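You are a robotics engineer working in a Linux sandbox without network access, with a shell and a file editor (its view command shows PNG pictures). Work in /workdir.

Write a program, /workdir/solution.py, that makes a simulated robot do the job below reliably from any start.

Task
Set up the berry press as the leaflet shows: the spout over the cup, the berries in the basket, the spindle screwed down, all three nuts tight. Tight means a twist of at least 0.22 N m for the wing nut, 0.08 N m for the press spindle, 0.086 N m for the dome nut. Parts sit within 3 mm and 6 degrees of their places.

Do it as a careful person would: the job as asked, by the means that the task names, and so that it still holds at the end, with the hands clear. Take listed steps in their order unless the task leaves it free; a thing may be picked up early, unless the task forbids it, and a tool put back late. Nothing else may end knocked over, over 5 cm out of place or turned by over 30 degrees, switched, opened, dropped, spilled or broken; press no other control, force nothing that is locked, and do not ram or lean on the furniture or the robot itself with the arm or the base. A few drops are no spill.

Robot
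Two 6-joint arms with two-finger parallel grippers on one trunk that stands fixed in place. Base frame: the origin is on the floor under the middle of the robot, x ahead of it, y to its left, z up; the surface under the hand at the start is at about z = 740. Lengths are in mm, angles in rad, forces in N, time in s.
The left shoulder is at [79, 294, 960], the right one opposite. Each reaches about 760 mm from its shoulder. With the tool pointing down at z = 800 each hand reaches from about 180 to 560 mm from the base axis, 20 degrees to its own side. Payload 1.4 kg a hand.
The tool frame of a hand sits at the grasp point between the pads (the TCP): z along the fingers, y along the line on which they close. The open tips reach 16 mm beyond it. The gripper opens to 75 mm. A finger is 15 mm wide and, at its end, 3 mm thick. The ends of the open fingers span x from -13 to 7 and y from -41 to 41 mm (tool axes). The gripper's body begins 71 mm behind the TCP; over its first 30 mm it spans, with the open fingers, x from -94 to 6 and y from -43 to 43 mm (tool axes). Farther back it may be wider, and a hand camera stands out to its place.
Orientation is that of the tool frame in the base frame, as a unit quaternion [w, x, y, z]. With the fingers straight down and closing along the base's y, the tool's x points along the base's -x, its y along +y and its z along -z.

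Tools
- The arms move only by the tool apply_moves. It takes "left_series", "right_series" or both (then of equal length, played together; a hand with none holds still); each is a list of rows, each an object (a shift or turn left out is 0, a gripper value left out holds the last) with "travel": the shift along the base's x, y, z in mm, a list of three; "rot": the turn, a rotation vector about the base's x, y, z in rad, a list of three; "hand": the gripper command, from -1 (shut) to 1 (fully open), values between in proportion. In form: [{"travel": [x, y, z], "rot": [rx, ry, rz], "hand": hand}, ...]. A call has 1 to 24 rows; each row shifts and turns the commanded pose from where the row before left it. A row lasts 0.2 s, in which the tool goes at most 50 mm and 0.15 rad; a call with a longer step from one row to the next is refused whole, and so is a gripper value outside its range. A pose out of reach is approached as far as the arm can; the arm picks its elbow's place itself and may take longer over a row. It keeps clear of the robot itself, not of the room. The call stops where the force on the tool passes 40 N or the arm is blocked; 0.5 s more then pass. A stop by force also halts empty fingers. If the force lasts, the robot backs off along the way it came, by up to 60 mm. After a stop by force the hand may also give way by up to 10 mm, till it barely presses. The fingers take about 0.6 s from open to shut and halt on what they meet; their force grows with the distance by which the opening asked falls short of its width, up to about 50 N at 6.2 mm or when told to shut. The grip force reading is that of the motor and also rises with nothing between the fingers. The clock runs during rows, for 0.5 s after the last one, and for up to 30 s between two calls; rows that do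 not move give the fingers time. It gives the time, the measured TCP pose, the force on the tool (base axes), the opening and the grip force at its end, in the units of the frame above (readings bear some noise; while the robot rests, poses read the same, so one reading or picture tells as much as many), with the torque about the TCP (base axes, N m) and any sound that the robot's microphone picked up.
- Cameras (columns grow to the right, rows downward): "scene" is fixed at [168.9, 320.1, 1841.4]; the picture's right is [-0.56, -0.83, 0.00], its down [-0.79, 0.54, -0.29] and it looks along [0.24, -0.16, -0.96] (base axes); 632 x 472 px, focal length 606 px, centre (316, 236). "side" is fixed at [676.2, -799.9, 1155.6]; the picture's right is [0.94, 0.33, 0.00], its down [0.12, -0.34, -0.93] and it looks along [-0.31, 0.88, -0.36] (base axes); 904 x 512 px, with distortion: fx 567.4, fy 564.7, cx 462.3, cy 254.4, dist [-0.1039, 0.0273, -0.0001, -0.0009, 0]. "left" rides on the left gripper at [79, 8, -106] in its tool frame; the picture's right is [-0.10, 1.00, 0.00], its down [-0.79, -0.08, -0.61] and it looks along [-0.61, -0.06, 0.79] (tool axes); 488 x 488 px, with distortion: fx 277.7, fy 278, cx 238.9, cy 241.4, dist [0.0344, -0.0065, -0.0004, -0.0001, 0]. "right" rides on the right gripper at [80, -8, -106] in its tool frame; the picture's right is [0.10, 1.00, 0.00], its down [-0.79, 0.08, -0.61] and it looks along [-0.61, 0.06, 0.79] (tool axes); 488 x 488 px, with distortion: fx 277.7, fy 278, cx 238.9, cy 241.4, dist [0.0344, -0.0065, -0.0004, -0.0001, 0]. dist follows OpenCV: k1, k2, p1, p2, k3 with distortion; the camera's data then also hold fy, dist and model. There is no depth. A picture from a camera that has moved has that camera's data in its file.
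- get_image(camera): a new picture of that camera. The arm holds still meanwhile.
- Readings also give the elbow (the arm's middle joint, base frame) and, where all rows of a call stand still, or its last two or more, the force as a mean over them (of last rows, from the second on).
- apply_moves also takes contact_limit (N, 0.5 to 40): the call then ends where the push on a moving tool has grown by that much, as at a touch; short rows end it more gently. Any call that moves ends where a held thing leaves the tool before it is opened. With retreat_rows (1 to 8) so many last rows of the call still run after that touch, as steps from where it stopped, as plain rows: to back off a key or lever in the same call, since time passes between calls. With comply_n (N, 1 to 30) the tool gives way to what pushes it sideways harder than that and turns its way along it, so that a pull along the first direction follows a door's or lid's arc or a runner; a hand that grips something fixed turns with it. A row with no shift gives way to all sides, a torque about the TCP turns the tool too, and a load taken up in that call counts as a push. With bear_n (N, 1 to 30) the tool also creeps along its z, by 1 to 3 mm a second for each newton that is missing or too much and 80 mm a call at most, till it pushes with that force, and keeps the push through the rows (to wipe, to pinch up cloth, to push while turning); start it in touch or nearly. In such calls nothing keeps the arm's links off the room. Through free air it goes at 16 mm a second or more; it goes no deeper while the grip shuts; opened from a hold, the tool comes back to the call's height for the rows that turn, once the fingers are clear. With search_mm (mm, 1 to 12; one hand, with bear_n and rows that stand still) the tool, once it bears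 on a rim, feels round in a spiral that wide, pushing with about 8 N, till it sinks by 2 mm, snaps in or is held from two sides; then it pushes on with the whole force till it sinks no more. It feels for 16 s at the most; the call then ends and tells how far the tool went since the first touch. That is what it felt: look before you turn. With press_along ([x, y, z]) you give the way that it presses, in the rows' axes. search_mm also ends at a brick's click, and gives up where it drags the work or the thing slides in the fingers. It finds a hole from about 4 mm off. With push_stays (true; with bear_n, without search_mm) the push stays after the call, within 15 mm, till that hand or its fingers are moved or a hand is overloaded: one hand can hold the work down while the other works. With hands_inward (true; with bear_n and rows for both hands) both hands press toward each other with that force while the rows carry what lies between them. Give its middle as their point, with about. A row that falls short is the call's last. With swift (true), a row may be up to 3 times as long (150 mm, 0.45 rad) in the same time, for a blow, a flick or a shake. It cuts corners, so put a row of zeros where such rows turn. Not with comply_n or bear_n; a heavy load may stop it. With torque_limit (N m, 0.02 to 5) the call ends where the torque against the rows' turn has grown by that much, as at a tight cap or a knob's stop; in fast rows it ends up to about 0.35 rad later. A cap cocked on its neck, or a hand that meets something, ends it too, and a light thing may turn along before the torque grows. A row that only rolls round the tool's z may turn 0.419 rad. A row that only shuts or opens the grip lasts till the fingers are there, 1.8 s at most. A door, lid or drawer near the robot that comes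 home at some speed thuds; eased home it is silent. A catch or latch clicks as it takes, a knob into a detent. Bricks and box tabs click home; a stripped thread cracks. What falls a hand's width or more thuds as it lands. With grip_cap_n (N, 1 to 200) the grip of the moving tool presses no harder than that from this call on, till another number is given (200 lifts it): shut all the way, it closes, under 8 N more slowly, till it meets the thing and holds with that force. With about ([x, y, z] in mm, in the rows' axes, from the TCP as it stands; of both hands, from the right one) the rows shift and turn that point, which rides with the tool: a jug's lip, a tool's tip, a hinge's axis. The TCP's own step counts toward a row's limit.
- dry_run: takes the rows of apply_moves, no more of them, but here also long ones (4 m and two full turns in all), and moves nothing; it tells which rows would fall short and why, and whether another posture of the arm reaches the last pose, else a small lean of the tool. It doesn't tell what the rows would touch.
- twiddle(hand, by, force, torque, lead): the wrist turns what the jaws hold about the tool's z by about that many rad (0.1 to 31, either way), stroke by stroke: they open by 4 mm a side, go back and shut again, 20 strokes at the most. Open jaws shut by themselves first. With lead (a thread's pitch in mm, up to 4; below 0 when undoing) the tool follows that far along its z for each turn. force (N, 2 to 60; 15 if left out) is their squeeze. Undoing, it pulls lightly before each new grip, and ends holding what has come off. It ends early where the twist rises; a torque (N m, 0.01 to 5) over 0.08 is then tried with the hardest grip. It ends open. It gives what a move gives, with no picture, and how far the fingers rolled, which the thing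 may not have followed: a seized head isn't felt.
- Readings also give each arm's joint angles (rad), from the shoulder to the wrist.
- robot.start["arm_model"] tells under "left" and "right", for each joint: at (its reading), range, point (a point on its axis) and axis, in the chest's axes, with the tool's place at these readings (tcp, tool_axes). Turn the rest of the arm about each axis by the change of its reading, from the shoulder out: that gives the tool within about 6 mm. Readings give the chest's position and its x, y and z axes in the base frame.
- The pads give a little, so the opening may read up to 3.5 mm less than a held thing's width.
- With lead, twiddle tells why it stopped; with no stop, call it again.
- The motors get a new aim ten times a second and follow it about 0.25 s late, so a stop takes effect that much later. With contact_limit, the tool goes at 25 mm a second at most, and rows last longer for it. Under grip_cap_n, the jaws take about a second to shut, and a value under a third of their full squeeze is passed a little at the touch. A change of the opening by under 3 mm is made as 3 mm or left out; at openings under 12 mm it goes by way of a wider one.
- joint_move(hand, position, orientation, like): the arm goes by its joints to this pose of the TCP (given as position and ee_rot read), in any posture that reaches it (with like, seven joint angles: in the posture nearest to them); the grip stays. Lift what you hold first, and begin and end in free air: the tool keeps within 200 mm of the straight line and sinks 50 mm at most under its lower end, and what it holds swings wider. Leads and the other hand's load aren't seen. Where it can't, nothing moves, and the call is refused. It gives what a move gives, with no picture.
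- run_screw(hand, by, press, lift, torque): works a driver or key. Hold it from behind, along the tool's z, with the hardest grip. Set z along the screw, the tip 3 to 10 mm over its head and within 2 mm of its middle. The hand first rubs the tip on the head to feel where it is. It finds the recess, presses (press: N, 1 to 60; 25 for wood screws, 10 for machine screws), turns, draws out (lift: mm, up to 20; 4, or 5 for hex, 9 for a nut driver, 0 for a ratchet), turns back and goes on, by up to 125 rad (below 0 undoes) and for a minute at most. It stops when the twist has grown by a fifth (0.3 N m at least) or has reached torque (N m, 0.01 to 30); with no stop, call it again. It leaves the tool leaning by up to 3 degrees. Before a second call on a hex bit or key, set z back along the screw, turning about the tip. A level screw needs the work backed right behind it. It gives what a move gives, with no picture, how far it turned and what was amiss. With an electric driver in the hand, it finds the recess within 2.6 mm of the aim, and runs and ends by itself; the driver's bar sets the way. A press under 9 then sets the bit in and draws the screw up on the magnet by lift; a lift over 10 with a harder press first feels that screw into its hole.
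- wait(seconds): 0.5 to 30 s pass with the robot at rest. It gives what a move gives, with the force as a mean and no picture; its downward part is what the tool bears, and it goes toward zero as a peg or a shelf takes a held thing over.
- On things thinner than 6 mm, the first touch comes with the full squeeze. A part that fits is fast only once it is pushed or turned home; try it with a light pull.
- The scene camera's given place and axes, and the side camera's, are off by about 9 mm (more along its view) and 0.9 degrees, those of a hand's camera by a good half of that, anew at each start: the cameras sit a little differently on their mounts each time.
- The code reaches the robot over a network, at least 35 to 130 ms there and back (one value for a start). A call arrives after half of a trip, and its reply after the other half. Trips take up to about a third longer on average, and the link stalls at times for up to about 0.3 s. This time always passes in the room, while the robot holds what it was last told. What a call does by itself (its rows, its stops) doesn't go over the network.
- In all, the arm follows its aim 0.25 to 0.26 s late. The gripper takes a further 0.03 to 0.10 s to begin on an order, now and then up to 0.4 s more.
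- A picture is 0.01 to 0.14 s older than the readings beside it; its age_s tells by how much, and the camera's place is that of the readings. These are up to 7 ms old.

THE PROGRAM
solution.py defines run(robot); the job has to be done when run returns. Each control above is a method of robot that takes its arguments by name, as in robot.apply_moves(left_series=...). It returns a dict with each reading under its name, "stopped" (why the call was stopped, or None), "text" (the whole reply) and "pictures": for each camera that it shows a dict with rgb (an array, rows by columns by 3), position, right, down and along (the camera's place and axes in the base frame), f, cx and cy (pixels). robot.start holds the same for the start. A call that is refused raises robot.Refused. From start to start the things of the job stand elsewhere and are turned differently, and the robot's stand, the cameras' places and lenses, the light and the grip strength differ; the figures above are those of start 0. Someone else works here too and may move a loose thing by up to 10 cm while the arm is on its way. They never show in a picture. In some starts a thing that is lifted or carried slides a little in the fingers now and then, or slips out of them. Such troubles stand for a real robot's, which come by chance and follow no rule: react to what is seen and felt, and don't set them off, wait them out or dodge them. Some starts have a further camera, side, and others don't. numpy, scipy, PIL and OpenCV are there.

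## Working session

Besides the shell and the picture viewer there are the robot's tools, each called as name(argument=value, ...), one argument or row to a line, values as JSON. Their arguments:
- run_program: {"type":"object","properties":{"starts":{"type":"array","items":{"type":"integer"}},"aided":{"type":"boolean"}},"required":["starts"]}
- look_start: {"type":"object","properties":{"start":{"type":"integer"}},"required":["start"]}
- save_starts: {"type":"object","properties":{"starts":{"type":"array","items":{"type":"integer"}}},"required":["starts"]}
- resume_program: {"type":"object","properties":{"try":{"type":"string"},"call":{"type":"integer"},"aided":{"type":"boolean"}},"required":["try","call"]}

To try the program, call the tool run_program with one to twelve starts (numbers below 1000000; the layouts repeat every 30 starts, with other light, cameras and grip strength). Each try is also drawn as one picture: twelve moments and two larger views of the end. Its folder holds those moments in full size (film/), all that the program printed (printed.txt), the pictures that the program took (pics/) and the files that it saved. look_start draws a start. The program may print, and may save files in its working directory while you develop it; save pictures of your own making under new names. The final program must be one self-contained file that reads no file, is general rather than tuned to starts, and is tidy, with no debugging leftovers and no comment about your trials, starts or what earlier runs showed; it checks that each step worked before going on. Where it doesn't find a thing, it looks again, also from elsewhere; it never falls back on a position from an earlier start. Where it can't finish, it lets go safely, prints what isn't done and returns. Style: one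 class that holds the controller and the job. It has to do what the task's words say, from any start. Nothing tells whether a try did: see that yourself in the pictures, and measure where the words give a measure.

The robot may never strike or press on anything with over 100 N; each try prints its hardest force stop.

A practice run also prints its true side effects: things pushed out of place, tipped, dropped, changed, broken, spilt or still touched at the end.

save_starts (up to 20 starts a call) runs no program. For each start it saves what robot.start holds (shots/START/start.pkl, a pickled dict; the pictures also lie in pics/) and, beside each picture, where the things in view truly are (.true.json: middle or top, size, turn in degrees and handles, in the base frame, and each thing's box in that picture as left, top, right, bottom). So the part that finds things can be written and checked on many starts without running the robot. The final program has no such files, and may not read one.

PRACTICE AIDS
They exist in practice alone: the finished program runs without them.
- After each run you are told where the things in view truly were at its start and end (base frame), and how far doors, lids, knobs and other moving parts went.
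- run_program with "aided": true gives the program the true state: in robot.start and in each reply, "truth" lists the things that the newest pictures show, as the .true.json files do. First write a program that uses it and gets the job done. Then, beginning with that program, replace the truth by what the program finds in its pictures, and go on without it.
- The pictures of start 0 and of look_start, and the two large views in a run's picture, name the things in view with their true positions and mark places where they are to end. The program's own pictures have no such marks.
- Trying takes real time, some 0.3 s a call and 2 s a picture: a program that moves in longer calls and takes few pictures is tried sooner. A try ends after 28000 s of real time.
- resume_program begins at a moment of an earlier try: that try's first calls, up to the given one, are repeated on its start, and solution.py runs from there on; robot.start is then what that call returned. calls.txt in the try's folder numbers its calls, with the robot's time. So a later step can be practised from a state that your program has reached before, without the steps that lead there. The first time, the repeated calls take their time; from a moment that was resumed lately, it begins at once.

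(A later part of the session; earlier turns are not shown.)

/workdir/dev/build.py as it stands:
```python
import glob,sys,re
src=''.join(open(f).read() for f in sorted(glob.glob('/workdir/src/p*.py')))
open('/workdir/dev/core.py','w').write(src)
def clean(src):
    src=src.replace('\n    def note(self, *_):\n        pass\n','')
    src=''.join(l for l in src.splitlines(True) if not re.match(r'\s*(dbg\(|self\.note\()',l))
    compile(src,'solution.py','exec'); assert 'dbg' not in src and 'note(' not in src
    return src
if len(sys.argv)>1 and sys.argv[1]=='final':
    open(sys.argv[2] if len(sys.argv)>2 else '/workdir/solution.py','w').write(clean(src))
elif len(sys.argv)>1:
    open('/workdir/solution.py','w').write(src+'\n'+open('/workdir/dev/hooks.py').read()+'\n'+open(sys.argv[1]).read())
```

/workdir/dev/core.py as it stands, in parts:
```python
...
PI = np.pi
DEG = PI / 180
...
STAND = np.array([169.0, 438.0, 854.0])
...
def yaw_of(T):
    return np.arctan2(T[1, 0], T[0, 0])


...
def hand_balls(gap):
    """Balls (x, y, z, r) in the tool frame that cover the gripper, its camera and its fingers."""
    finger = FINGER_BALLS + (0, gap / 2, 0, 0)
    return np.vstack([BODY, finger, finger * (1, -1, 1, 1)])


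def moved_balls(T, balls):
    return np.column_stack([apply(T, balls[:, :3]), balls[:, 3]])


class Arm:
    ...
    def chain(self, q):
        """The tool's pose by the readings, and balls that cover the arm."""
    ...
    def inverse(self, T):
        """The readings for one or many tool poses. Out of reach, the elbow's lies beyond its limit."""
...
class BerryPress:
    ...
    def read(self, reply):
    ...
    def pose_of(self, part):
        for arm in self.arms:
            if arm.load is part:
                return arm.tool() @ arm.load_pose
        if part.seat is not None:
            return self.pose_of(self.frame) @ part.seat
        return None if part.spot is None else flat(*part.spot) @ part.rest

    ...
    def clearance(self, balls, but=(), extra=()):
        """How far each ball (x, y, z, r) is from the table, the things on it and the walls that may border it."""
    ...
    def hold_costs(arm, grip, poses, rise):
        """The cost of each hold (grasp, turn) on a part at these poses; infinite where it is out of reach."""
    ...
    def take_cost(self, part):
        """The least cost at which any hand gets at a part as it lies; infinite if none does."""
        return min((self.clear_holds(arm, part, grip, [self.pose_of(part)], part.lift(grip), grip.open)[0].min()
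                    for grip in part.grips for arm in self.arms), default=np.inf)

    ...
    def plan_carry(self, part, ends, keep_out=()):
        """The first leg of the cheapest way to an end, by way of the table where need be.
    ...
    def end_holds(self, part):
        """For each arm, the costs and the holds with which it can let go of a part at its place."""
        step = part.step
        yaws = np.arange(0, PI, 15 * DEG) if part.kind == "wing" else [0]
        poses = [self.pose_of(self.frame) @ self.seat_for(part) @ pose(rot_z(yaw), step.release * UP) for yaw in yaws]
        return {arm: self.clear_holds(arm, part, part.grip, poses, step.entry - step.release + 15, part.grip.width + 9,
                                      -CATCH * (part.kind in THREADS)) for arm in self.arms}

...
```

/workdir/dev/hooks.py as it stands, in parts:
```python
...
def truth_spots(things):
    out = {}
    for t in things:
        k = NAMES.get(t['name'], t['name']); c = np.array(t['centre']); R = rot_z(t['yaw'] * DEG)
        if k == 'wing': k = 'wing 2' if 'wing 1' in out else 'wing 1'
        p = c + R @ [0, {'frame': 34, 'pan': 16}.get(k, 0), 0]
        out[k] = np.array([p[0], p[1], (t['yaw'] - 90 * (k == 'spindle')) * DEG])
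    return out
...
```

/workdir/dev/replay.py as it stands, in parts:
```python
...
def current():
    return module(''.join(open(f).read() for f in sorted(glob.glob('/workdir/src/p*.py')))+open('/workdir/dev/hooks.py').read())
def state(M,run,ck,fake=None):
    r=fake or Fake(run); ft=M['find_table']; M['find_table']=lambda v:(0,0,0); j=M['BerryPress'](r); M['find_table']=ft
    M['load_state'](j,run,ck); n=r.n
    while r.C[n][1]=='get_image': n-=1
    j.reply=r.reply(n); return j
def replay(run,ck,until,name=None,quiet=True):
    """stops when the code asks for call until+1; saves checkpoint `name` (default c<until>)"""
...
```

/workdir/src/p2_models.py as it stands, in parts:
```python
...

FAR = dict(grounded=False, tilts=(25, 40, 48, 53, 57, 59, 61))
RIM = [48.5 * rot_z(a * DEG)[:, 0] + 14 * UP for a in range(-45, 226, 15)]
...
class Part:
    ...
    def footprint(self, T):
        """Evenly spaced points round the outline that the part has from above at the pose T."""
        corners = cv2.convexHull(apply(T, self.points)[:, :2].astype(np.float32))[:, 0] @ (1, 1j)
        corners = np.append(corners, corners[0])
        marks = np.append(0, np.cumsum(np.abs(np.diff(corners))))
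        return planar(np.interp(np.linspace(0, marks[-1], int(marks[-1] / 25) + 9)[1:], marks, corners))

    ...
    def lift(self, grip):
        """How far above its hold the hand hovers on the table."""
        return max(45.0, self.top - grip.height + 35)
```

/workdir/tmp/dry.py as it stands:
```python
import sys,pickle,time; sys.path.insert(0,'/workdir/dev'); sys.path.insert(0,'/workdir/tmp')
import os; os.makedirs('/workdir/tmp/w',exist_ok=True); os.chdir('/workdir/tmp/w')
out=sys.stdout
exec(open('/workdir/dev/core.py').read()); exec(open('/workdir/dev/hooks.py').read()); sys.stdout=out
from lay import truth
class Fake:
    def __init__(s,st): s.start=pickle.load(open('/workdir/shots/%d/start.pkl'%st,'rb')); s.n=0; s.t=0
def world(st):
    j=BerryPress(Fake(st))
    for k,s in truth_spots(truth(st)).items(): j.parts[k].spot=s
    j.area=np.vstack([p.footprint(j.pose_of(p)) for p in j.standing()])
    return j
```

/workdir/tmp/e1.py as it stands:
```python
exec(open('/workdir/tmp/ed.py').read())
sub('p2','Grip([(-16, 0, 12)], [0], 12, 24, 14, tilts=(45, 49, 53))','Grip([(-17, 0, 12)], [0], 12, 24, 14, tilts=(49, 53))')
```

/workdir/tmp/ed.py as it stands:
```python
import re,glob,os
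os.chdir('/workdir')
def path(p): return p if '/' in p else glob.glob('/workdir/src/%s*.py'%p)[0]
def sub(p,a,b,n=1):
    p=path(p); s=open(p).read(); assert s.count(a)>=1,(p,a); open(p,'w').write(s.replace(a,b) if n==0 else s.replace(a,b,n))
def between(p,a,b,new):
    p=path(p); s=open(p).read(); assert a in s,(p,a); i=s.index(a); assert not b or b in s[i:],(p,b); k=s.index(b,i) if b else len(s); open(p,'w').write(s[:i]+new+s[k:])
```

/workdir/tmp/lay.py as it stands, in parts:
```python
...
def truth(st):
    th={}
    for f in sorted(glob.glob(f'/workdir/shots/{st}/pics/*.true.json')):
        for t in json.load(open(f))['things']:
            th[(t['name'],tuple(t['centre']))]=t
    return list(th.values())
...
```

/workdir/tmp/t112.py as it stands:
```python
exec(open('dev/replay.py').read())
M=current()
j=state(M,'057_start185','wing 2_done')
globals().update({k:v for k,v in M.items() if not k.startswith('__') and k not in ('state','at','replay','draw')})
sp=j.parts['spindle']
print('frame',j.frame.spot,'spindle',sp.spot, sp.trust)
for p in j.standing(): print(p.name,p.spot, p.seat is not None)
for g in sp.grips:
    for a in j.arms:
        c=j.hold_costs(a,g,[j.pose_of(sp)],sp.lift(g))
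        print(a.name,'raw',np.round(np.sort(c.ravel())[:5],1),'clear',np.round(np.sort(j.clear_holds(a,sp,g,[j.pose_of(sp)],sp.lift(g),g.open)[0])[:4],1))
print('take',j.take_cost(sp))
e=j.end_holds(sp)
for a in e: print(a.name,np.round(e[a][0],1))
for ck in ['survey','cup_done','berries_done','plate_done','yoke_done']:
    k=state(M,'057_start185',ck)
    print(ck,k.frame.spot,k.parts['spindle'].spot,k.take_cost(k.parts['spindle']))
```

```bash
cd /workdir && cat tmp/lay.py | head -20; python3 - <<'EOF'
exec(open('tmp/lay.py').read())
for st in range(30):
    t=truth(st)
    try:
        print(st,[(k,[round(x) for x in v[:2]]) for k,v in t.items() if v[0]<260])
    except Exception as e:
        print(st,t); break
EOF
cat tmp/plansim.py
```

```text
import pickle, json, numpy as np, glob, cv2
def truth(st):
    th={}
    for f in sorted(glob.glob(f'/workdir/shots/{st}/pics/*.true.json')):
        for t in json.load(open(f))['things']:
            th[(t['name'],tuple(t['centre']))]=t
    return list(th.values())
if __name__=='__main__':
  ims=[]
  for st in range(30):
    im=np.full((230,380,3),255,np.uint8)
    P=lambda x,y:(int(190-y*0.23),int(215-x*0.23))
    for sy in (300,-300):
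        cv2.circle(im,P(60,sy),3,(0,0,0),-1)
        cv2.circle(im,P(60,sy),int(0.23*560),(200,200,200),1)
    for t in truth(st):
        c=t['centre'];s=t['size'];a=np.radians(t['yaw'])
        if 'press spindle' in t['name']: s=[74,26]
        R=np.array([[np.cos(a),-np.sin(a)],[np.sin(a),np.cos(a)]])
        pts=np.array([P(*(R@np.array([i*s[0]/2,j*s[1]/2])+c[:2])) for i,j in((1,1),(1,-1),(-1,-1),(-1,1))])
0 [{'name': 'berry press frame', 'centre': [458.0, 109.0, 830.0], 'size': [210.0, 188.0, 181.0], 'yaw': -70.0, 'tilt': 0, 'foot_top_z': [740.0, 921.0], 'box': [467, 170, 581, 303]}, {'name': 'enamel juice cup', 'centre': [258.0, 281.0, 757.0], 'size': [48.0, 46.0, 34.0], 'yaw': 73.0, 'tilt': 0, 'foot_top_z': [740.0, 774.0], 'box': [437, 218, 460, 239]}, {'name': 'spouted juice pan', 'centre': [501.0, 332.0, 750.0], 'size': [100.0, 132.0, 20.0], 'yaw': 98.0, 'tilt': 0, 'foot_top_z': [740.0, 760.0], 'box': [537, 224, 595, 247]}, {'name': 'grooved drain disc', 'centre': [366.0, 301.0, 745.0], 'size': [53.0, 53.0, 10.0], 'yaw': -105.0, 'tilt': 0, 'foot_top_z': [740.0, 750.0], 'box': [487, 231, 511, 243]}, {'name': 'perforated press basket', 'centre': [539.0, 494.0, 774.0], 'size': [60.0, 60.0, 68.0], 'yaw': 32.0, 'tilt': 0, 'foot_top_z': [740.0, 808.0], 'box': [579, 189, 607, 225]}, {'name': 'muslin berry parcel', 'centre': [426.0, 480.0, 761.0], 'size': [48.0, 47.0, 42.0], 'yaw': -101.0, 'tilt': 0, 'foot_top_z': [740.0, 782.0], 'box': [537, 199, 553, 220]}, {'name': 'pressing plate', 'centre': [277.0, 123.0, 756.0], 'size': [53.0, 53.0, 32.0], 'yaw': 58.0, 'tilt': 0, 'foot_top_z': [740.0, 772.0], 'box': [415, 246, 443, 269]}, {'name': 'press yoke', 'centre': [358.0, -275.0, 750.0], 'size': [188.0, 24.0, 21.0], 'yaw': 174.0, 'tilt': 0, 'foot_top_z': [740.0, 761.0], 'box':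 [304, 352, 439, 408]}, {'name': 'cross handle', 'centre': [319.0, -159.0, 745.0], 'size': [78.0, 78.0, 11.0], 'yaw': 169.0, 'tilt': 0, 'foot_top_z': [740.0, 751.0], 'box': [361, 319, 405, 348]}, {'name': 'wing nut', 'centre': [378.0, -60.0, 750.0], 'size': [40.0, 18.0, 21.0], 'yaw': -11.0, 'tilt': 0, 'foot_top_z': [740.0, 761.0], 'box': [432, 298, 455, 315]}, {'name': 'wing nut', 'centre': [517.0, -146.0, 750.0], 'size': [40.0, 18.0, 21.0], 'yaw': 66.0, 'tilt': 0, 'foot_top_z': [740.0, 761.0], 'box': [506, 336, 526, 357]}, {'name': 'press spindle', 'centre': [555.0, -243.0, 751.0], 'size': [26.0, 26.0, 74.0], 'yaw': -57.0, 'tilt': 82, 'foot_top_z': [731.0, 772.0], 'box': [502, 374, 549, 411]}, {'name': 'dome nut', 'centre': [359.0, -394.0, 750.0], 'size': [19.0, 19.0, 20.0], 'yaw': 3.0, 'tilt': 0, 'foot_top_z': [740.0, 759.0], 'box': [310, 425, 328, 447]}, {'name': 'spindle holder', 'centre': [445.0, -110.0, 753.0], 'size': [56.0, 56.0, 26.0], 'yaw': -90.0, 'tilt': 0, 'foot_top_z': [740.0, 766.0], 'box': [455, 310, 493, 344]}, {'name': 'leaflet', 'centre': [729.0, 320.0, 873.0], 'size': [420.0, 193.0, 265.0], 'yaw': -90.0, 'tilt': 0, 'foot_top_z': [740.0, 1005.0], 'box': [616, 109, 735, 307]}]
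exec(open('/workdir/tmp/dry.py').read())
class Sim(BerryPress):
    def say(s,*a): s.log.append(' '.join(str(x) for x in a))
    def travel(s,arm,goal,gap=None):
        c,nar=s.route(arm,goal,max(gap or 0,arm.gap)); p,w=s.resample(arm,c,10,.1); r=s.room(arm,p,max(gap or 0,arm.gap)).min()
        if r<1 or nar: s.say('(tight %.0f)'%r)
        arm.q=arm.solve(goal); arm.gap=gap or arm.gap
    def take(s,arm,part,grip,grasp):
        s.make_way(arm); T=s.pose_of(part); s.travel(arm,shifted(T@grasp,part.lift(grip)*UP),grip.open)
        arm.q=arm.solve(shifted(T@grasp,.5*part.lift(grip)*UP)); arm.load,arm.grip,arm.load_pose,arm.gap=part,grip,inv(grasp),grip.width; part.spot=None
        s.say(part.name+':'+arm.name[0]+'%.0f'%(np.arctan2(-(T@grasp)[2,0],-(T@grasp)[2,2])/DEG)+'L'*(grip is not part.grip)); return True
    def put_down(s,arm,T,tool):
        s.travel(arm,shifted(tool,18*UP)); p=arm.load; arm.load=None; L=T@inv(p.rest); p.spot=np.array([*L[:2,3],yaw_of(L)]); arm.q=arm.solve(shifted(tool,p.lift(arm.grip)*UP)); s.say('>')
    def draw(s,pull):
        arm=pull.arm; s.make_way(arm); s.travel(arm,shifted(s.post_hold(arm,apply(s.pose_of(s.frame),(pull.post,0,0))),50*UP),44)
        s.frame.spot=s.towed(s.frame.spot,pull.post,pull.heading,np.array(min(pull.length,140))); s.say('PULL%.0f'%min(pull.length,140))
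        arm.q=arm.solve(shifted(s.post_hold(arm,apply(s.pose_of(s.frame),(pull.post,0,0))),50*UP))
    def work_in(s,arm,yaw):
        tool=s.pose_of(s.frame)@s.seat_for(arm.load)@pose(rot_z(yaw))@inv(arm.load_pose); s.travel(arm,shifted(tool,(arm.load.step.entry+11)*UP))
        tool=shifted(tool,arm.load.step.release*UP); arm.q=arm.solve(tool); g=s.room(arm,[arm.q],arm.grip.width+9,load=False)[0]
        s.say('@%.0f'%(np.arctan2(-tool[2,0],-tool[2,2])/DEG)+('(room %.0f)'%g)*bool(g<-1))
    def let_go(s,arm,spare,rise):
        arm.load=None; arm.gap+=spare; T=shifted(arm.tool(),rise*UP)
        arm.q=arm.solve(T if arm.slack(T)>0 else shifted(arm.tool(),15*UP))
    def inspect(s,part,arm=None): return np.zeros(5)
    def centre(s,arm): pass
    def screw_down(s,part):
        arm,hold,lo,hi=s.screwing_hold(part); s.say('S%s%.0f'%(arm.name[0],(hi-lo)/DEG)); part.seat=s.seat_for(part)
import builtins
dbg=lambda *a:None
def sim(st,prep=None):
    j=Sim(Fake(st)); j.log=[]
    for k,s in truth_spots(truth(st)).items(): j.parts[k].spot=s; j.parts[k].trust=9
    corners=apply(j.table,[(*c,0) for c in (TABLE_HALF-35)*list(product((-1,1),repeat=2))])
    j.area=np.vstack([corners[:,:2],*[p.footprint(j.pose_of(p)) for p in j.standing()]])
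    if prep: prep(j)
    t=time.time()
    try:
        for a in j.arms: j.park(a)
        for n in STEPS:
            for a in j.arms: a.tried=[]
            j.mount(j.parts[n])
    except Trouble as e: j.say('TROUBLE',n,e)
    print(st,'%.0fs'%(time.time()-t),' '.join(j.log),flush=True)
if __name__=='__main__':
    for st in eval(sys.argv[1]): sim(st)
```

```bash
cd /workdir && cat src/p4_arm.py; sed -n 1,30p src/p5_control.py
```

```text
# ---------------------------------------------------------------- an arm

JOINT_LOW = np.array([-2.58, -1.53, 0.38, -1.535, 0.4, -2.059])
JOINT_HIGH = np.array([3.01, 2.05, 2.9, 1.535, 2.74, 2.059])
WRIST_TO_TCP = np.array([-44.0, 0.0, -166.3])
UPPER_ARM, FOREARM = 264.0, np.array([245.0, 0.0, 60.0])
STIFFNESS = np.array([80.0, 80.0, 80.0, 10.0, 10.0, 10.0]) * 1000
FRICTION = np.array([4.2, 6.5, 7.5, 6.8, 7, 6.2]) / 1000
PLAY = np.array([0.1, 0.1, 0.15, 0.2, 0.2, 0.2]) * DEG
ERROR_MEAN = np.array([0, 0, 0, 0, 0, 0, 0.6, 0, 0, 0]) * DEG
ERROR_SPREAD = np.array([1.5, 1.0, 1.0, 1.8, 2.5, 3.0, 0.4, 0.4, 0.4, 0.3]) * DEG
BODY = np.array([(-44, 0, -125, 37), (-44, 0, -166, 38), (50, 0, -118, 10), (20, 0, -122, 10),
                 *[(x, y, z, 10) for x, z in ((87, -114), (72, -119)) for y in (-12, 12)],
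                 *[(x, y, -86, 15) for x in (-80, -56, -32, -8) for y in (-29, 0, 29)]], float)
FINGER_BALLS = np.array([(x, r - 0.3, z, r)
                         for z, r in ((13, 2.4), (7, 2.7), (0, 3.2), (-8, 4), (-17, 5), (-28, 7.5), (-42, 10.5), (-60, 13))
                         for x in np.linspace(7 - r, 1.4 * r - 3.5 - 0.95 * (14.5 - z), 2 if z > 10 else 4)]
                        + [(-52, 9, -47, 9), *[(x, y, z, 8) for x, z in ((-1, -61), (-72, -58), (-87, -61)) for y in (8, 22)]])


def straightness(q):
    """How far the elbow is into the last of its range, where the arm is hard to control and its readings stray."""
    return np.maximum(0.8 - q[..., 2], 0)


def hand_balls(gap):
    """Balls (x, y, z, r) in the tool frame that cover the gripper, its camera and its fingers."""
    finger = FINGER_BALLS + (0, gap / 2, 0, 0)
    return np.vstack([BODY, finger, finger * (1, -1, 1, 1)])


def moved_balls(T, balls):
    return np.column_stack([apply(T, balls[:, :3]), balls[:, 3]])


class Arm:
    """What is known of one arm: its kinematics, the errors of its readings, its camera and its load.

    A "reading" is a set of joint angles as the motors count them; a pose is where the tool truly is.
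    """

    def __init__(self, name, slot):
        self.name, self.slot = name, slot
        s = self.side = 1 if name == "left" else -1
        self.base = np.array([60.0, 300.0 * s, 960.0])
        axes = [(-0.0975 * s, 0.9952, 0), (-0.7869, -0.0771 * s, -0.6123), (-0.6094, -0.0597 * s, 0.7906)]
        self.mount = pose(rot_nearest(np.transpose(axes)), (79.6, 7.9 * s, -106.5))
        self.errors = ERROR_MEAN.copy()
        self.views = self.lookouts()
        self.q = self.command = self.picture = None
        self.bias = pose()
        self.gap, self.calls, self.tried = 75.0, 0, []
        self.load = self.load_pose = self.load_guess = self.grip = None

    def chain(self, q):
        """The tool's pose by the readings, and balls that cover the arm."""
        R = rot_z(-self.side * q[0])
        shoulder = self.base + 20 * R[:, 0]
        elbow = shoulder + R @ rot_y(q[1])[:, 2] * UPPER_ARM
        wrist = elbow + R @ rot_y(q[1] + q[2] - PI / 2) @ FOREARM
        R = R @ rot_y(q[1] + q[2] + q[3] - PI)
        knuckle = wrist - 74 * R[:, 2]
        centres = [*np.linspace(shoulder, elbow, 6)[2:], *np.linspace(elbow, wrist, 6)[1:], knuckle + 45 * R[:, 0]]
        R = R @ rot_x(self.side * (q[4] - PI / 2)) @ rot_z(self.side * q[5])
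        return pose(R @ DOWN, knuckle + R @ WRIST_TO_TCP), np.column_stack([centres, np.full(10, 42.0)])

    def forward(self, q):
        return self.chain(q)[0]

    def inverse(self, T):
        """The readings for one or many tool poses. Out of reach, the elbow's lies beyond its limit."""
        R = T[..., :3, :3] * (-1, 1, -1)
        x, y, z = np.moveaxis(T[..., :3, 3] - R @ WRIST_TO_TCP - self.base, -1, 0)
        heading = np.arctan2(y, x)
        c, s = np.cos(heading)[..., None], np.sin(heading)[..., None]
        ahead, aside = c * R[..., 0, :] + s * R[..., 1, :], c * R[..., 1, :] - s * R[..., 0, :]
        pitch = np.arctan2(ahead[..., 2], R[..., 2, 2])
        swing, roll = np.arcsin(np.clip(-aside[..., 2], -1, 1)), np.arctan2(aside[..., 0], aside[..., 1])
        r, z, length = np.hypot(x, y) - 20 + 74 * np.sin(pitch), z + 74 * np.cos(pitch), norm(FOREARM)
        bend = np.arccos(np.clip((r * r + z * z - UPPER_ARM ** 2 - length ** 2) / (2 * UPPER_ARM * length), -1, 1))
        q2 = np.arctan2(r, z) - np.arctan2(length * np.sin(bend), UPPER_ARM + length * np.cos(bend))
        q3 = bend + np.arctan2(FOREARM[2], FOREARM[0])
        side = self.side
        return np.stack([-side * heading, q2, q3, pitch - q2 - q3 + PI, PI / 2 + side * swing, side * roll], -1)

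    @staticmethod
    def levers(q):
        """How much gravity bends each of the four middle joints."""
        elbow, hand = np.sin(q[..., 1] + q[..., 2] - 0.24), np.sin(q[..., 1] + q[..., 2] + q[..., 3])
        return np.stack([0.65 * np.sin(q[..., 1]) + 0.45 * elbow + 0.15 * hand, elbow + 0.35 * hand, hand,
                         np.cos(q[..., 4])], -1)

    def friction(self, q):
        """How far each moving joint trails its command."""
        return FRICTION + (0, 0.008 * abs(self.levers(q)[0]), 0, 0, 0, 0)

    def error(self, q):
        """True minus read joint angles: fixed offsets, and sag."""
        error = np.zeros_like(q) + self.errors[:6]
        error[..., 1:5] += self.errors[6:] * self.levers(q)
        return error

    def tool(self, q=None):
        q = self.q if q is None else q
        return self.forward(q + self.error(q))

    def solve(self, T):
        """The readings at which the tool truly has the pose T."""
        q = self.inverse(T)
        return q - self.error(q - self.error(q))

    def slack(self, T):
        """How far the joint nearest to its limit is from it, with the tool at T. A straight elbow counts double."""
        q = self.solve(T)
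        slack = np.minimum((q - JOINT_LOW) * (1, 1, 0.5, 1, 1, 1), JOINT_HIGH - q).min(-1)
        return np.where(self.inverse(T)[..., 2] < 0.3, -1, slack)

    def wariness(self, tools):
        """A cost for each of the tool's poses that grows with its likeness to holds that came to nothing."""
        cost = 0
        for T in self.tried:
            cost += 3 * np.exp(-(((tools - T)[..., :3, :] / (0.5, 0.5, 0.5, 50)) ** 2).sum((-1, -2)))
        return cost

    def lookouts(self):
        """A coarse grid of the tool's poses from which its camera may look at the table."""
        poses = np.array([pose(aim((bearing + turn) * DEG, lean * DEG), self.base + rot_z(bearing * DEG) @ (reach, 0, z))
                          for bearing in np.arange(-60, 91, 15) * self.side for reach in range(190, 560, 60) for z in (-120, -50, 25, 90)
                          for lean in (-25, -10, 5, 20, 35) for turn in (-40, 0, 40)])
        return poses[(self.slack(poses) > 0.15) & (self.solve(poses)[:, 1] > -0.6)]

    def view(self, tool):
        """The camera's newest picture, as if taken with the tool at this pose."""
        view = View(self.picture, tool @ self.mount)
        view.blockers.append((finger_solids(self.gap, 1.2) + [RAIL], tool))
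        return view

    def bearing(self, p):
        return np.arctan2(p[1] - self.base[1], p[0] - self.base[0])

    def distance(self, p):
        return np.hypot(p[0] - self.base[0], p[1] - self.base[1])

    def jacobian(self, q, point=None):
        """Shift and turn, for each joint, of the tool or of a point that rides with it."""
        T = self.forward(q)
        J = np.stack([offset(self.forward(q + 1e-5 * e), T) * 1e5 for e in np.eye(6)], 1)
        if point is not None:
            J[:3] += np.cross(J[3:].T, point - T[:3, 3]).T
        return J

    def push(self, q, force):
        """How far the commands have to lead the joints for the tool to push with this force and bear its load."""
        torques = self.jacobian(q)[:3].T @ force if np.any(force) else 0
        if self.load:
            torques += self.jacobian(q, apply(self.forward(q) @ self.load_pose, self.load.centre))[2] * self.load.weight
        return torques / STIFFNESS


# ---------------------------------------------------------------- the job

RELAY_COST = 9
CATCH = 0.5
FOUND, SURE = 1.5, 3.5
SPOUT = 0.17
TRIES = 8
POOR_SIGHT, FAIR_SIGHT, GOOD_SIGHT = 60, 78, 115
AWKWARD = 8
SHORT, STUCK = "out of reach", "the arm was blocked;"
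SEARCH = [(0, 0), (0, 0), (2.5, 0), (-2.5, 0), (0, 2), (0, -2), (0, 0), (5, 0), (-5, 0), *product((2.5, -2.5), (2.2, -2.2))]

# A part's way in one hand: the tool's pose on it at the start, then the poses of part and tool at the end.
Leg = namedtuple("Leg", "cost arm grip grasp place tool last")
# A straight pull on the post at this x of the frame, and the spots through which the frame goes.
Pull = namedtuple("Pull", "arm post heading length spots")


class Trouble(Exception):
    """A step did not go as it should."""


class BerryPress:
    def __init__(self, robot):
        self.robot = robot
        self.left, self.right = self.arms = Arm("left", slice(0, 10)), Arm("right", slice(10, 20))
        names = ["frame", "holder", "leaflet", *STEPS]
        self.parts = {name: Part(name, slice(20 + 3 * i, 23 + 3 * i)) for i, name in enumerate(names)}
```

```bash
cd /workdir && python3 - <<'EOF'
exec(open('tmp/lay.py').read().split("if __name__")[0])
for st in range(30):
    t=truth(st)
    print(st,[(x['name'][:14],x['centre'][:2],x['yaw']) for x in t if x['centre'][0]<262 or (st==5 and 'spindle' in x['name'])])
EOF
head -60 runs/057_start185/out.txt | cut -c1-200
```

```text
0 [('enamel juice c', [258.0, 281.0], 73.0)]
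1 [('spouted juice ', [210.0, 476.0], -176.0), ('grooved drain ', [8.0, 528.0], 61.0), ('perforated pre', [193.0, 705.0], 21.0), ('muslin berry p', [120.0, 571.0], -9.0)]
2 [('enamel juice c', [205.0, 83.0], -124.0), ('pressing plate', [260.0, -339.0], -51.0), ('wing nut', [255.0, -107.0], 120.0)]
3 [('wing nut', [252.0, -229.0], -120.0)]
4 []
5 [('enamel juice c', [252.0, 350.0], -45.0), ('grooved drain ', [209.0, 75.0], -50.0), ('pressing plate', [218.0, -265.0], -132.0), ('press spindle', [208.0, -16.0], 133.0), ('spindle holder', [395.0, -110.0], -90.0)]
6 []
7 [('dome nut', [238.0, -348.0], -20.0)]
8 []
9 []
10 [('enamel juice c', [254.0, 367.0], -26.0)]
11 []
12 []
13 []
14 []
15 []
16 []
17 []
18 []
19 [('wing nut', [242.0, -72.0], -83.0)]
20 [('wing nut', [239.0, -192.0], -151.0)]
21 []
22 []
23 []
24 []
25 [('wing nut', [233.0, 229.0], -100.0), ('press spindle', [202.0, 124.0], -172.0), ('dome nut', [246.0, -8.0], 12.0)]
26 []
27 [('wing nut', [232.0, 85.0], 80.0), ('wing nut', [223.0, 9.0], 113.0)]
28 [('enamel juice c', [235.0, 81.0], -130.0)]
29 []
   find leaflet 0 2.7 3.6 leaflet  [678.79 330.39]
   find frame 0 8.6 5.2 frame  [387.74 106.1 ]
   find leaflet 0 4.5 5.1 leaflet  [683.78 331.06]
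   find handle 0 8.9 1.6 handle  [ 285.49 -152.27]
   find berries 0 8.7 1.6 berries  [409.67 508.23]
   find yoke 0 8.1 4.1 yoke  [ 639.69 -201.53]
   find holder 0 7.6 1.6 holder  [ 396.29 -106.26]
   find pan 0 2.9 3.6 pan  [410.21 294.62]
   find cup 0 8.6 1.7 cup  [263.06 351.99]
   find dome 0 7.8 1.5 dome  [ 380.54 -270.58]
   find wing 0 6.1 1.4 wing 1  [616.35 -67.84]
   find wing 0 4.8 1.4 wing 2  [ 297.73 -390.64]
   find plate 0 4.6 1.5 plate  [ 218.81 -256.08]
   find disc 0 2.2 1.4 disc  [215.95  79.06]
   find basket 0 5.4 1.5 basket  [458.02 416.77]
   find spindle 0 5.1 1.7 spindle  [226.01  23.81]
   find spindle 0 0.1 0.6 None  [363.19 702.81]
   find frame 0 7.8 5.2 frame same [376.2  107.28]
   see 0013 frame share 0.75 chi 0.6 [-11.73   1.21  -2.48   0.38   1.58   1.85] 
   find frame 0 7.5 5.2 frame same [389.9  106.51]
   see 0015 frame share 0.74 chi 4.4 [ 1.19  2.74 -1.52  0.05  0.26  0.31] 
   find frame 0 6.6 4.6 frame same [389.49 104.37]
   see 0018 frame share 0.75 chi 0.8 [ 1.26 -0.48  0.34 -0.32 -0.02  0.14] 
CAL [ 0.12 -0.4   0.08 -1.28  0.33 -0.39  0.54  0.    0.08 -0.09] [388.15 104.89   0.39]
   find frame 0 4.6 2.2 frame  [388.95 103.9 ]
   find frame 0 5.3 5.1 frame same [390.52 111.34]
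   see 0023 frame share 0.76 chi 2.3 [ 2.19  6.33  6.9  -0.51 -2.19  1.71] 
   find frame 0 7.1 4.9 frame same [390.38  96.46]
   see 0026 frame share 0.73 chi 6.0 [ 3.11 -7.68 -4.02 -0.42 -0.49 -0.37] 
CAL [-1.52 -0.34  0.57  0.57 -2.03  1.67  0.63  0.05 -0.03 -0.23] [385.11 100.99   0.37]
LOOK right [ 150.   -136.12 1082.09] 77.0 {'holder': 1.5, 'leaflet': 1.5, 'cup': 1.5, 'pan': 1.5, 'disc': np.float64(1.4), 'basket': 1.5, 'berries': 1.5, 'plate': 1.5, 'yoke': 1.5, 'wing 1': np.float6
   find frame 0 7.5 2.4 frame same [379.91 101.41]
   see 0028 frame share 0.78 chi 3.5 [-4.75  1.01 -0.27 -0.13  0.31  0.2 ] 
   find yoke 0 8.5 2.8 yoke same [ 637.5  -208.47]
   see 0028 yoke share 0.90 chi 0.0 [ 0.57 -1.86  0.43  0.03 -0.07  0.58] 
   find holder 0 8.5 3.9 holder same [ 393.12 -113.74]
   see 0028 holder share 0.86 chi 0.2 [-1.17 -2.44 -0.67  0.01  0.1  -0.06] 
   find handle 0 7.5 5.1 handle same [ 280.63 -160.71]
   see 0028 handle share 0.85 chi 0.0 [-1.99 -3.38  0.15 -0.    0.    0.34] 
   find pan 0 0.5 0.1 pan  [402.23 291.93]
   find dome 0 6.8 3.6 dome same [ 378.19 -280.42]
   see 0028 dome share 0.78 chi 0.0 [ 0.14 -4.63 -0.06 -0.    0.   -0.01] 
   find disc 0 6.4 4.1 disc same [208.24  74.79]
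   see 0028 disc share 0.74 chi 0.2 [-5.19  0.35 -0.76 -0.1   0.03  0.  ] 
   find wing 0 6.4 2.1 wing 1 same [613.51 -72.96]
   see 0028 wing 1 share 0.77 chi 0.0 [ 1.36  0.11 -0.32 -0.02  0.04  0.45] 
   find plate 0 4.6 3.9 plate same [ 214.53 -266.89]
   see 0028 plate share 0.80 chi 0.1 [-1.74 -5.49 -0.13 -0.07  0.06  0.02] 
   find spindle 0 4.7 4.8 spindle same [218.55  16.39]
   see 0028 spindle share 0.58 chi 0.1 [-4.81 -2.32  0.11  0.03 -0.01  1.13] 
LOOK left [ 221.23  408.2  1084.5 ] 95.3 {'leaflet': 1.5, 'cup': 1.5, 'pan': 1.5, 'basket': 1.5, 'berries': 1.5, 'wing 2': np.float64(1.4)}
   find frame 0 7.7 2.2 frame same [381.75 104.79]
   see 0031 frame share 0.82 chi 4.3 [-2.56  2.84 -2.83  0.52  0.32 -0.09] 
   find leaflet 0 -1.5 0.1 leaflet same [683.97 332.95]
   find holder 0 9.6 1.3 holder same [ 388.88 -107.44]
   see 0031 holder share 0.92 chi 2.0 [-3.45  1.68 -2.75  0.25  0.21 -0.15] 
   find berries 0 6.8 4.2 berries same [405.67 511.76]
   see 0031 berries share 0.70 chi 0.1 [-1.67  8.48 -0.2  -0.01  0.04  0.  ] 
   find pan 0 6.6 5.2 pan same [404.72 294.14]
   see 0031 pan share 0.73 chi 0.1 [-3.    4.68 -0.15  0.04  0.02  0.57] 
```

```bash
cd /workdir && cat >> tmp/t112.py <<'EOF'
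print('STAND',STAND)
T=j.pose_of(sp)
for gi,g in enumerate(sp.grips):
    for a in j.arms:
        c=j.hold_costs(a,g,[T],sp.lift(g))[0]
        res=[]
        for k in range(len(g.grasps)):
            for t in np.argsort(c[k])[:2]:
                if not np.isfinite(c[k,t]): continue
                tool=T@g.grasps[k][t]
                balls=np.vstack([moved_balls(tool,hand_balls(g.open)),a.chain(a.inverse(tool))[1]])
                balls=np.vstack([balls+(0,0,z,0) for z in np.linspace(0,sp.lift(g),4)])
                gaps=j.clearance(balls,[sp]); high=balls[:,2]-balls[:,3]>tool[2,3]-4
                i=gaps.argmin()
                res.append((round(gaps.min(),1),round(gaps[high].min(),1),k,round(c[k,t],1),np.round(balls[i]).tolist(),round(np.arctan2(-tool[2,0],-tool[2,2])/DEG), round(yaw_of(tool)/DEG)))
        res.sort(reverse=True)
        print(gi,a.name); [print('   ',r) for r in res[:3]]
EOF
python3 tmp/t112.py | sed -n '/STAND/,$p'; python3 tmp/plansim.py "[5]"
```

```text
STAND [169. 438. 854.]
0 left
    (np.float64(-26.2), np.float64(-26.2), 7, np.float64(2.2), [156.0, -15.0, 848.0, 8.0], 48, 69)
    (np.float64(-26.5), np.float64(-26.5), 8, np.float64(2.6), [158.0, -9.0, 847.0, 8.0], 52, 69)
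    (np.float64(-27.8), np.float64(-27.8), 6, np.float64(1.6), [166.0, -14.0, 838.0, 13.0], 42, 69)
0 right
    (np.float64(-23.1), np.float64(-23.1), 10, np.float64(1.8), [166.0, 11.0, 809.0, 8.0], -25, -111)
    (np.float64(-27.8), np.float64(-27.8), 11, np.float64(0.7), [161.0, -1.0, 814.0, 8.0], -12, -111)
    (np.float64(-32.5), np.float64(-32.5), 12, np.float64(0.3), [157.0, -14.0, 816.0, 8.0], 0, -111)
1 left
    (np.float64(-12.1), np.float64(-12.1), 18, np.float64(1.9), [171.0, -17.0, 745.0, 2.0], -25, -133)
    (np.float64(-16.8), np.float64(-16.8), 19, np.float64(1.4), [172.0, 13.0, 814.0, 8.0], -12, -133)
    (np.float64(-22.4), np.float64(-22.4), 8, np.float64(2.9), [167.0, 7.0, 847.0, 8.0], 52, 47)
1 right
    (np.float64(-16.8), np.float64(-16.8), 19, np.float64(0.7), [172.0, 13.0, 814.0, 8.0], -12, -133)
    (np.float64(-25.8), np.float64(-25.8), 20, np.float64(0.3), [163.0, 3.0, 816.0, 8.0], 0, -133)
    (np.float64(-34.7), np.float64(-34.7), 18, np.float64(1.7), [295.0, 86.0, 919.0, 42.0], -25, -133)
2 left
    (np.float64(-21.5), np.float64(-21.5), 42, np.float64(1.7), [172.0, -2.0, 855.0, 13.0], 25, 9)
    (np.float64(-32.6), np.float64(-32.6), 91, np.float64(0.8), [75.0, -61.0, 843.0, 10.0], 25, -171)
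    (np.float64(-32.6), np.float64(-32.6), 84, np.float64(0.7), [71.0, -38.0, 843.0, 10.0], 25, 179)
2 right
    (np.float64(1.3), np.float64(1.3), 12, np.float64(4.6), [185.0, -40.0, 769.0, 2.0], 59, -41)
    (np.float64(1.2), np.float64(1.2), 11, np.float64(4.0), [185.0, -40.0, 769.0, 2.0], 57, -41)
    (np.float64(-0.3), np.float64(1.3), 13, np.float64(6.5), [306.0, -135.0, 753.0, 10.0], 61, -41)
5 33s cup:l-0 @-0 pan:l15 @15 PULL80 disc:l-12 (tight 1) @-12 basket:l15 @15 berries:l15 @15 plate:l-25 @-25 PULL60 yoke:r42 @42 wing 1:r48 @48 Sl220 wing 2:r15 > wing 2:l15 @15 Sl230 (tight 4) spindle:l-25 (tight -3) @57 Sl210 handle:l15 @15 dome:r42 @42 Sl200
```

```bash
cd /workdir && cat > tmp/t113.py <<'EOF'
exec(open('/workdir/tmp/dry.py').read())
j=BerryPress(Fake(5))
for k,s in truth_spots(truth(5)).items():
    if k in('leaflet',): j.parts[k].spot=s; j.parts[k].trust=9
rng=np.random.default_rng(0)
for name in ['cup','pan','disc','basket','berries','plate','yoke','wing 1','spindle','handle','dome']:
    p=j.parts[name]; out=[]
    for x in (195,205,215,230,250):
        bad=0;n=0
        for i in range(24):
            p.spot=np.array([x,rng.uniform(-350,350),rng.uniform(-PI,PI)]); p.trust=9
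            if p.footprint(j.pose_of(p))[:,0].min()<172: continue
            n+=1; bad+=not np.isfinite(j.take_cost(p))
        out.append('%d:%d/%d'%(x,bad,n))
    p.spot=None; p.trust=0
    print(name,out,flush=True)
EOF
python3 tmp/t113.py; grep -n "STAND" src/*.py | head; grep -n "def standing" -A6 src/*.py
```

```text
cup ['195:0/0', '205:0/24', '215:0/24', '230:0/24', '250:0/24']
pan ['195:0/0', '205:0/0', '215:0/0', '230:0/20', '250:0/22']
disc ['195:0/0', '205:0/24', '215:0/24', '230:0/24', '250:0/24']
basket ['195:0/0', '205:0/24', '215:0/24', '230:0/24', '250:0/24']
berries ['195:0/0', '205:0/24', '215:0/24', '230:0/24', '250:0/24']
plate ['195:0/0', '205:0/24', '215:0/24', '230:0/24', '250:0/24']
yoke ['195:0/0', '205:0/3', '215:1/6', '230:0/7', '250:0/12']
wing 1 ['195:7/24', '205:2/24', '215:0/24', '230:0/24', '250:0/24']
spindle ['195:8/9', '205:4/12', '215:3/24', '230:0/24', '250:0/24']
handle ['195:0/0', '205:0/1', '215:0/24', '230:0/24', '250:0/24']
dome ['195:12/24', '205:0/24', '215:0/24', '230:0/24', '250:0/24']
src/p1_geometry.py:24:STAND = np.array([169.0, 438.0, 854.0])
src/p2_models.py:71:ROBOT = Hull(STAND * list(product((-1, 1), repeat=3)))
src/p6_plan.py:7:        beyond = np.abs(points) - STAND
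src/p9_drag.py:54:                rear = (middle[..., None] + turn[..., None] * (plate @ (1, 1j))).real.min(-1) - STAND[0]
src/p5_control.py:154:    def standing(self, but=()):
src/p5_control.py-155-        """The parts with known places that are in no hand."""
src/p5_control.py-156-        return [part for part in self.parts.values()
src/p5_control.py-157-                if (part.spot is not None or part.seat is not None) and part not in but]
src/p5_control.py-158-
src/p5_control.py-159-    def unsettle(self, part, spread, turn):
src/p5_control.py-160-        """Forgets what is known of a part's spot, but for this much."""
```

```bash
cd /workdir && cp -r src tmp/src_ctx18a && python3 - <<'EOF'
exec(open('tmp/ed.py').read())
sub('p2','FAR = dict(grounded=False, tilts=(25, 40, 48, 53, 57, 59, 61))','FAR = dict(grounded=False, tilts=(-30, -10, 25, 40, 48, 53, 57, 59, 61))')
EOF
python3 dev/build.py; python3 tmp/t113.py | grep "yoke\|wing\|spindle"; python3 - <<'EOF'
import os
os.chdir('/workdir')
exec(open('dev/replay.py').read())
M=current()
j=state(M,'057_start185','wing 2_done')
sp=j.parts['spindle']
print(j.take_cost(sp))
leg=j.plan_carry(sp,j.end_holds(sp))
print(leg.cost,leg.arm.name,sp.grips.index(leg.grip),leg.place[:3,3],leg.last)
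t=j.pose_of(sp)@leg.grasp
print(np.round(t,2))
EOF
```

```text
yoke ['195:0/0', '205:0/3', '215:0/6', '230:0/7', '250:0/12']
wing 1 ['195:7/24', '205:2/24', '215:0/24', '230:0/24', '250:0/24']
spindle ['195:1/9', '205:0/12', '215:0/24', '230:0/24', '250:0/24']
3.432571347314853
   no relay
   no relay
   relay 2 22.36697623619984
22.36697623619984 right 2 [ 290.  -293.   746.5] False
[[ -0.98   0.01  -0.17 202.33]
 [  0.01   1.     0.   -27.89]
 [  0.17   0.    -0.98 774.79]
 [  0.     0.     0.     1.  ]]
```

```bash
cd /workdir && cat dev/t_u.py; echo ------; cat dev/t_f.py; echo -----; cat dev/hooks.py; grep CHECKPOINT runs/057_start185/out.txt; cat dev/build.py
```

```text
def run(robot):
    st = int(os.getcwd().split('start')[-1]); robot = Counting(robot)
    globals()['find_table'] = lambda v: (0, 0, 0)
    robot.start['pictures'] = pickle.load(open('/workdir/shots/%d/start.pkl' % (st % 30), 'rb'))['pictures']
    j = BerryPress(robot); load_state(j, '055_start%d' % st, 'end'); j.read(robot.start)
    for p in j.parts.values(): p.fell = False
    rng = np.random.default_rng(1)
    def step(part):
        if part.tilt and part.trust >= FOUND: j.stand_up(part)
        if part.trust < FOUND or part.tilt: raise Trouble('not found standing')
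    globals()['TRIES'] = 5
    for name in {3: ['basket', 'yoke', 'wing 1'], 16: ['basket', 'wing 2'], 27: ['cup', 'dome'], 19: ['basket', 'yoke', 'dome']}[st]:
        part = j.parts[name]; part.fell = True; part.trust = 0; part.spot[:2] += rng.normal(0, 25, 2)
        print('=====', name); true_of(j, part.kind)
        try: j.persist(step, part)
        except Trouble as e: print('GAVE UP', e)
        except Exception: print('CRASH', traceback.format_exc())
        for a in j.arms: j.free_hand(a)
        part.trust = max(part.trust, 4)
        print('RESULT', name, part.tilt, part.spot, robot.t); true_of(j, part.kind)
------

def run(robot):
    robot = Counting(robot); j = BerryPress(robot)
    _survey = j.survey
    def survey():
        _survey(); save_state(j, 'survey')
        print('SPOTS', {p.name: (None if p.spot is None else p.spot.round(1).tolist(), round(p.trust, 1)) for p in j.parts.values()})
    j.survey = survey
    try:
        j.work()
    except Exception:
        print('CRASH', traceback.format_exc())
    print('END t', robot.t, 'cpu', time.process_time(), 'calls', robot.n)
-----

import sys, pickle, time, os, traceback
ORDER = list(STEPS)
np.set_printoptions(precision=2, suppress=True, linewidth=200)
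sys.stdout = open('out.txt', 'w', buffering=1)
NAMES = {'berry press frame': 'frame', 'enamel juice cup': 'cup', 'spouted juice pan': 'pan', 'grooved drain disc': 'disc',
         'perforated press basket': 'basket', 'muslin berry parcel': 'berries', 'pressing plate': 'plate', 'press yoke': 'yoke',
         'cross handle': 'handle', 'wing nut': 'wing', 'press spindle': 'spindle', 'dome nut': 'dome', 'spindle holder': 'holder', 'leaflet': 'leaflet'}
def truth_spots(things):
    out = {}
    for t in things:
        k = NAMES.get(t['name'], t['name']); c = np.array(t['centre']); R = rot_z(t['yaw'] * DEG)
        if k == 'wing': k = 'wing 2' if 'wing 1' in out else 'wing 1'
        p = c + R @ [0, {'frame': 34, 'pan': 16}.get(k, 0), 0]
        out[k] = np.array([p[0], p[1], (t['yaw'] - 90 * (k == 'spindle')) * DEG])
    return out
class Counting:
    def __init__(s, robot): s.r = robot; s.n = 0; s.start = robot.start; s.Refused = robot.Refused; s.log = []; s.truth = robot.start.get('truth'); s.t = 0
    def __getattr__(s, k):
        f = getattr(s.r, k)
        def g(**kw):
            r = f(**kw); s.n += 1
            if 'truth' in r and r['truth']: s.truth = r['truth']
            s.t = r.get('time_s', s.t)
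            with open('calls.pkl', 'ab') as fh: pickle.dump((s.n, k, kw, {a: b for a, b in r.items() if a != 'pictures'}), fh)
            if r.get('stopped'): print('   !! call', s.n, k, 'stopped:', r['stopped'])
            snd = [l for l in r.get('text', '').split('\n') if 'sound' in l or 'heard' in l]
            if snd: print('   !! call', s.n, snd)
            return r
        return g
def overlay(view, items, name, sc=2):
    im = cv2.resize(view.rgb[:, :, ::-1], None, fx=sc, fy=sc, interpolation=cv2.INTER_CUBIC)
    for px, col in zip(items, [(0, 255, 0), (255, 255, 0), (255, 0, 255), (0, 255, 255)] * 5):
        for u, v in px:
            cv2.circle(im, (int(((u + .5) * sc - .5) * 16), int(((v + .5) * sc - .5) * 16)), 9, col, -1, cv2.LINE_AA, 4)
    os.makedirs('ov', exist_ok=True); cv2.imwrite('ov/%s.jpg' % name, im, [1, 88])
def show(x): return np.r_[x[:3], np.array(x[3:]) / DEG].round(2)
def _true_rel(j, part, T):
    if not j.robot.truth or part.spot is not None: return ''
    th = [t for t in j.robot.truth if NAMES.get(t['name']) == part.kind]; F = truth_spots(j.robot.truth).get('frame')
    if not th or F is None or getattr(j, '_seen', None) is None: return ''
    mid = {'pan': (0, -16, 10)}.get(part.kind, (0, 0, part.points[:, 2].max() / 2))
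    mine = apply(inv(j._seen) @ T, mid); t = min(th, key=lambda t: norm(apply(inv(flat(*F)), t['centre']) - mine))
    return 'ERR %s tilt %s' % (j._seen[:3, :3] @ (mine - apply(inv(flat(F[0], F[1], F[2] + wrap(yaw_of(j._seen) - F[2]).clip(-0.009, 0.009))), t['centre'])), t['tilt'])
_lap = BerryPress.look_at_press
def _lap2(j, arm, name=None):
    j._seen = None; v, j._seen = _lap(j, arm, name); return v, j._seen
BerryPress.look_at_press = _lap2
def _note(j, view, part, T, others, share, x, chi):
    if not hasattr(view, 'tag'): view.tag = '%04d' % j.robot.n; view.items = []
    view.items.append(view.samples(part.solids, T, others)[1]); overlay(view, view.items, view.tag)
    print('   see', view.tag, part.name, 'share %.2f chi %.1f' % (share, chi), show(x), _true_rel(j, part, T))
    os.makedirs('fits', exist_ok=True)
    with open('fits/%s.pkl' % view.tag, 'ab') as f:
        pickle.dump(dict(part=part.name, T=T, cam=view.T, share=share, tools=[(a.name, a.tool(), a.gap, a.load and a.load.name) for a in j.arms],
                         others={p.name: j.pose_of(p) for p in j.parts.values()}, seated=[p.name for p in j.parts.values() if p.seat is not None]), f)
BerryPress.note = _note
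def save_state(j, name, **extra):
    d = {k: v for k, v in vars(j).items() if not callable(v) and k not in ('robot', 'reply', 'parts', 'arms', 'left', 'right', 'frame')}
    parts = {k: {a: v for a, v in vars(p).items() if a not in ('solids', 'grip', 'grips', 'cloud', 'grasps', 'size', 'points', 'step', 'enough', 'alike', 'top', 'radius', 'tint', 'weight', 'centre')} for k, p in j.parts.items()}
    class P(pickle.Pickler):
        def persistent_id(s, o): return o.name if isinstance(o, (Arm, Part)) else [(p.name, p.grips.index(o) if o in p.grips else 0) for p in j.parts.values() if o in p.grips or p.name == 'dome'][0] if isinstance(o, Grip) else None
    os.makedirs('ck', exist_ok=True)
    with open('ck/%s.pkl' % name, 'wb') as f: P(f).dump((d, [dict(vars(a)) for a in j.arms], parts, extra, j.robot.n))
    print('CHECKPOINT', name, 'call', j.robot.n, 't', j.robot.t)
def load_state(j, run, name):
    import glob
    class U(pickle.Unpickler):
        def persistent_load(s, k): return j.parts[k[0]].grips[k[1]] if isinstance(k, tuple) else j.left if k == 'left' else j.right if k == 'right' else j.parts[k]
    d, arms, parts, extra, n = U(open(sorted(glob.glob('/workdir/runs/%s*/ck/%s.pkl' % (run, name)))[0], 'rb')).load()
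    vars(j).update(d); j.robot.n = n
    for a, v in zip(j.arms, arms): vars(a).update(v)
    if 'yoke' not in parts or ('yoke_solids' in globals() and parts['yoke']['seat'] is not None and name not in ('x',) and ('_done' in name and ORDER.index(name[:-5]) >= ORDER.index('yoke') or any(parts[k]['seat'] is not None for k in ('wing 1',)))):
        j.frame.solids = SOLIDS['frame'] + yoke_solids(SHOULDER); j.parts.pop('yoke', None); parts.pop('yoke', None)
    for k, v in parts.items(): vars(j.parts[k]).update({a: b for a, b in v.items() if a != 'grip'}); j.parts[k].lie(v.get('tilt', 90 * (v.get('posture') == 'fallen basket')))
    return extra
def true_of(j, *names, cam='scene'):
    j.robot.get_image(camera=cam)
    for t in j.robot.truth:
        if NAMES.get(t['name']) in names: print('   TRUE', {k: v for k, v in t.items() if k not in ('box', 'size')})
def dbg(*a):
    if a and a[0] == 'DONE': save_state(a[2], a[1] + '_done'); print('cpu %.0f' % time.process_time())
    else: print(*a)
CHECKPOINT survey call 34 t 106.1
CHECKPOINT cup_done call 56 t 149.6
CHECKPOINT pan_done call 113 t 270.1
CHECKPOINT disc_done call 150 t 334.6
CHECKPOINT basket_done call 170 t 367.6
CHECKPOINT berries_done call 186 t 394.7
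CHECKPOINT plate_done call 220 t 462.0
CHECKPOINT yoke_done call 271 t 560.2
CHECKPOINT wing 1_done call 376 t 755.3
CHECKPOINT wing 2_done call 495 t 977.8
import glob,sys,re
src=''.join(open(f).read() for f in sorted(glob.glob('/workdir/src/p*.py')))
open('/workdir/dev/core.py','w').write(src)
def clean(src):
    src=src.replace('\n    def note(self, *_):\n        pass\n','')
    src=''.join(l for l in src.splitlines(True) if not re.match(r'\s*(dbg\(|self\.note\()',l))
    compile(src,'solution.py','exec'); assert 'dbg' not in src and 'note(' not in src
    return src
if len(sys.argv)>1 and sys.argv[1]=='final':
    open(sys.argv[2] if len(sys.argv)>2 else '/workdir/solution.py','w').write(clean(src))
elif len(sys.argv)>1:
    open('/workdir/solution.py','w').write(src+'\n'+open('/workdir/dev/hooks.py').read()+'\n'+open(sys.argv[1]).read())
```

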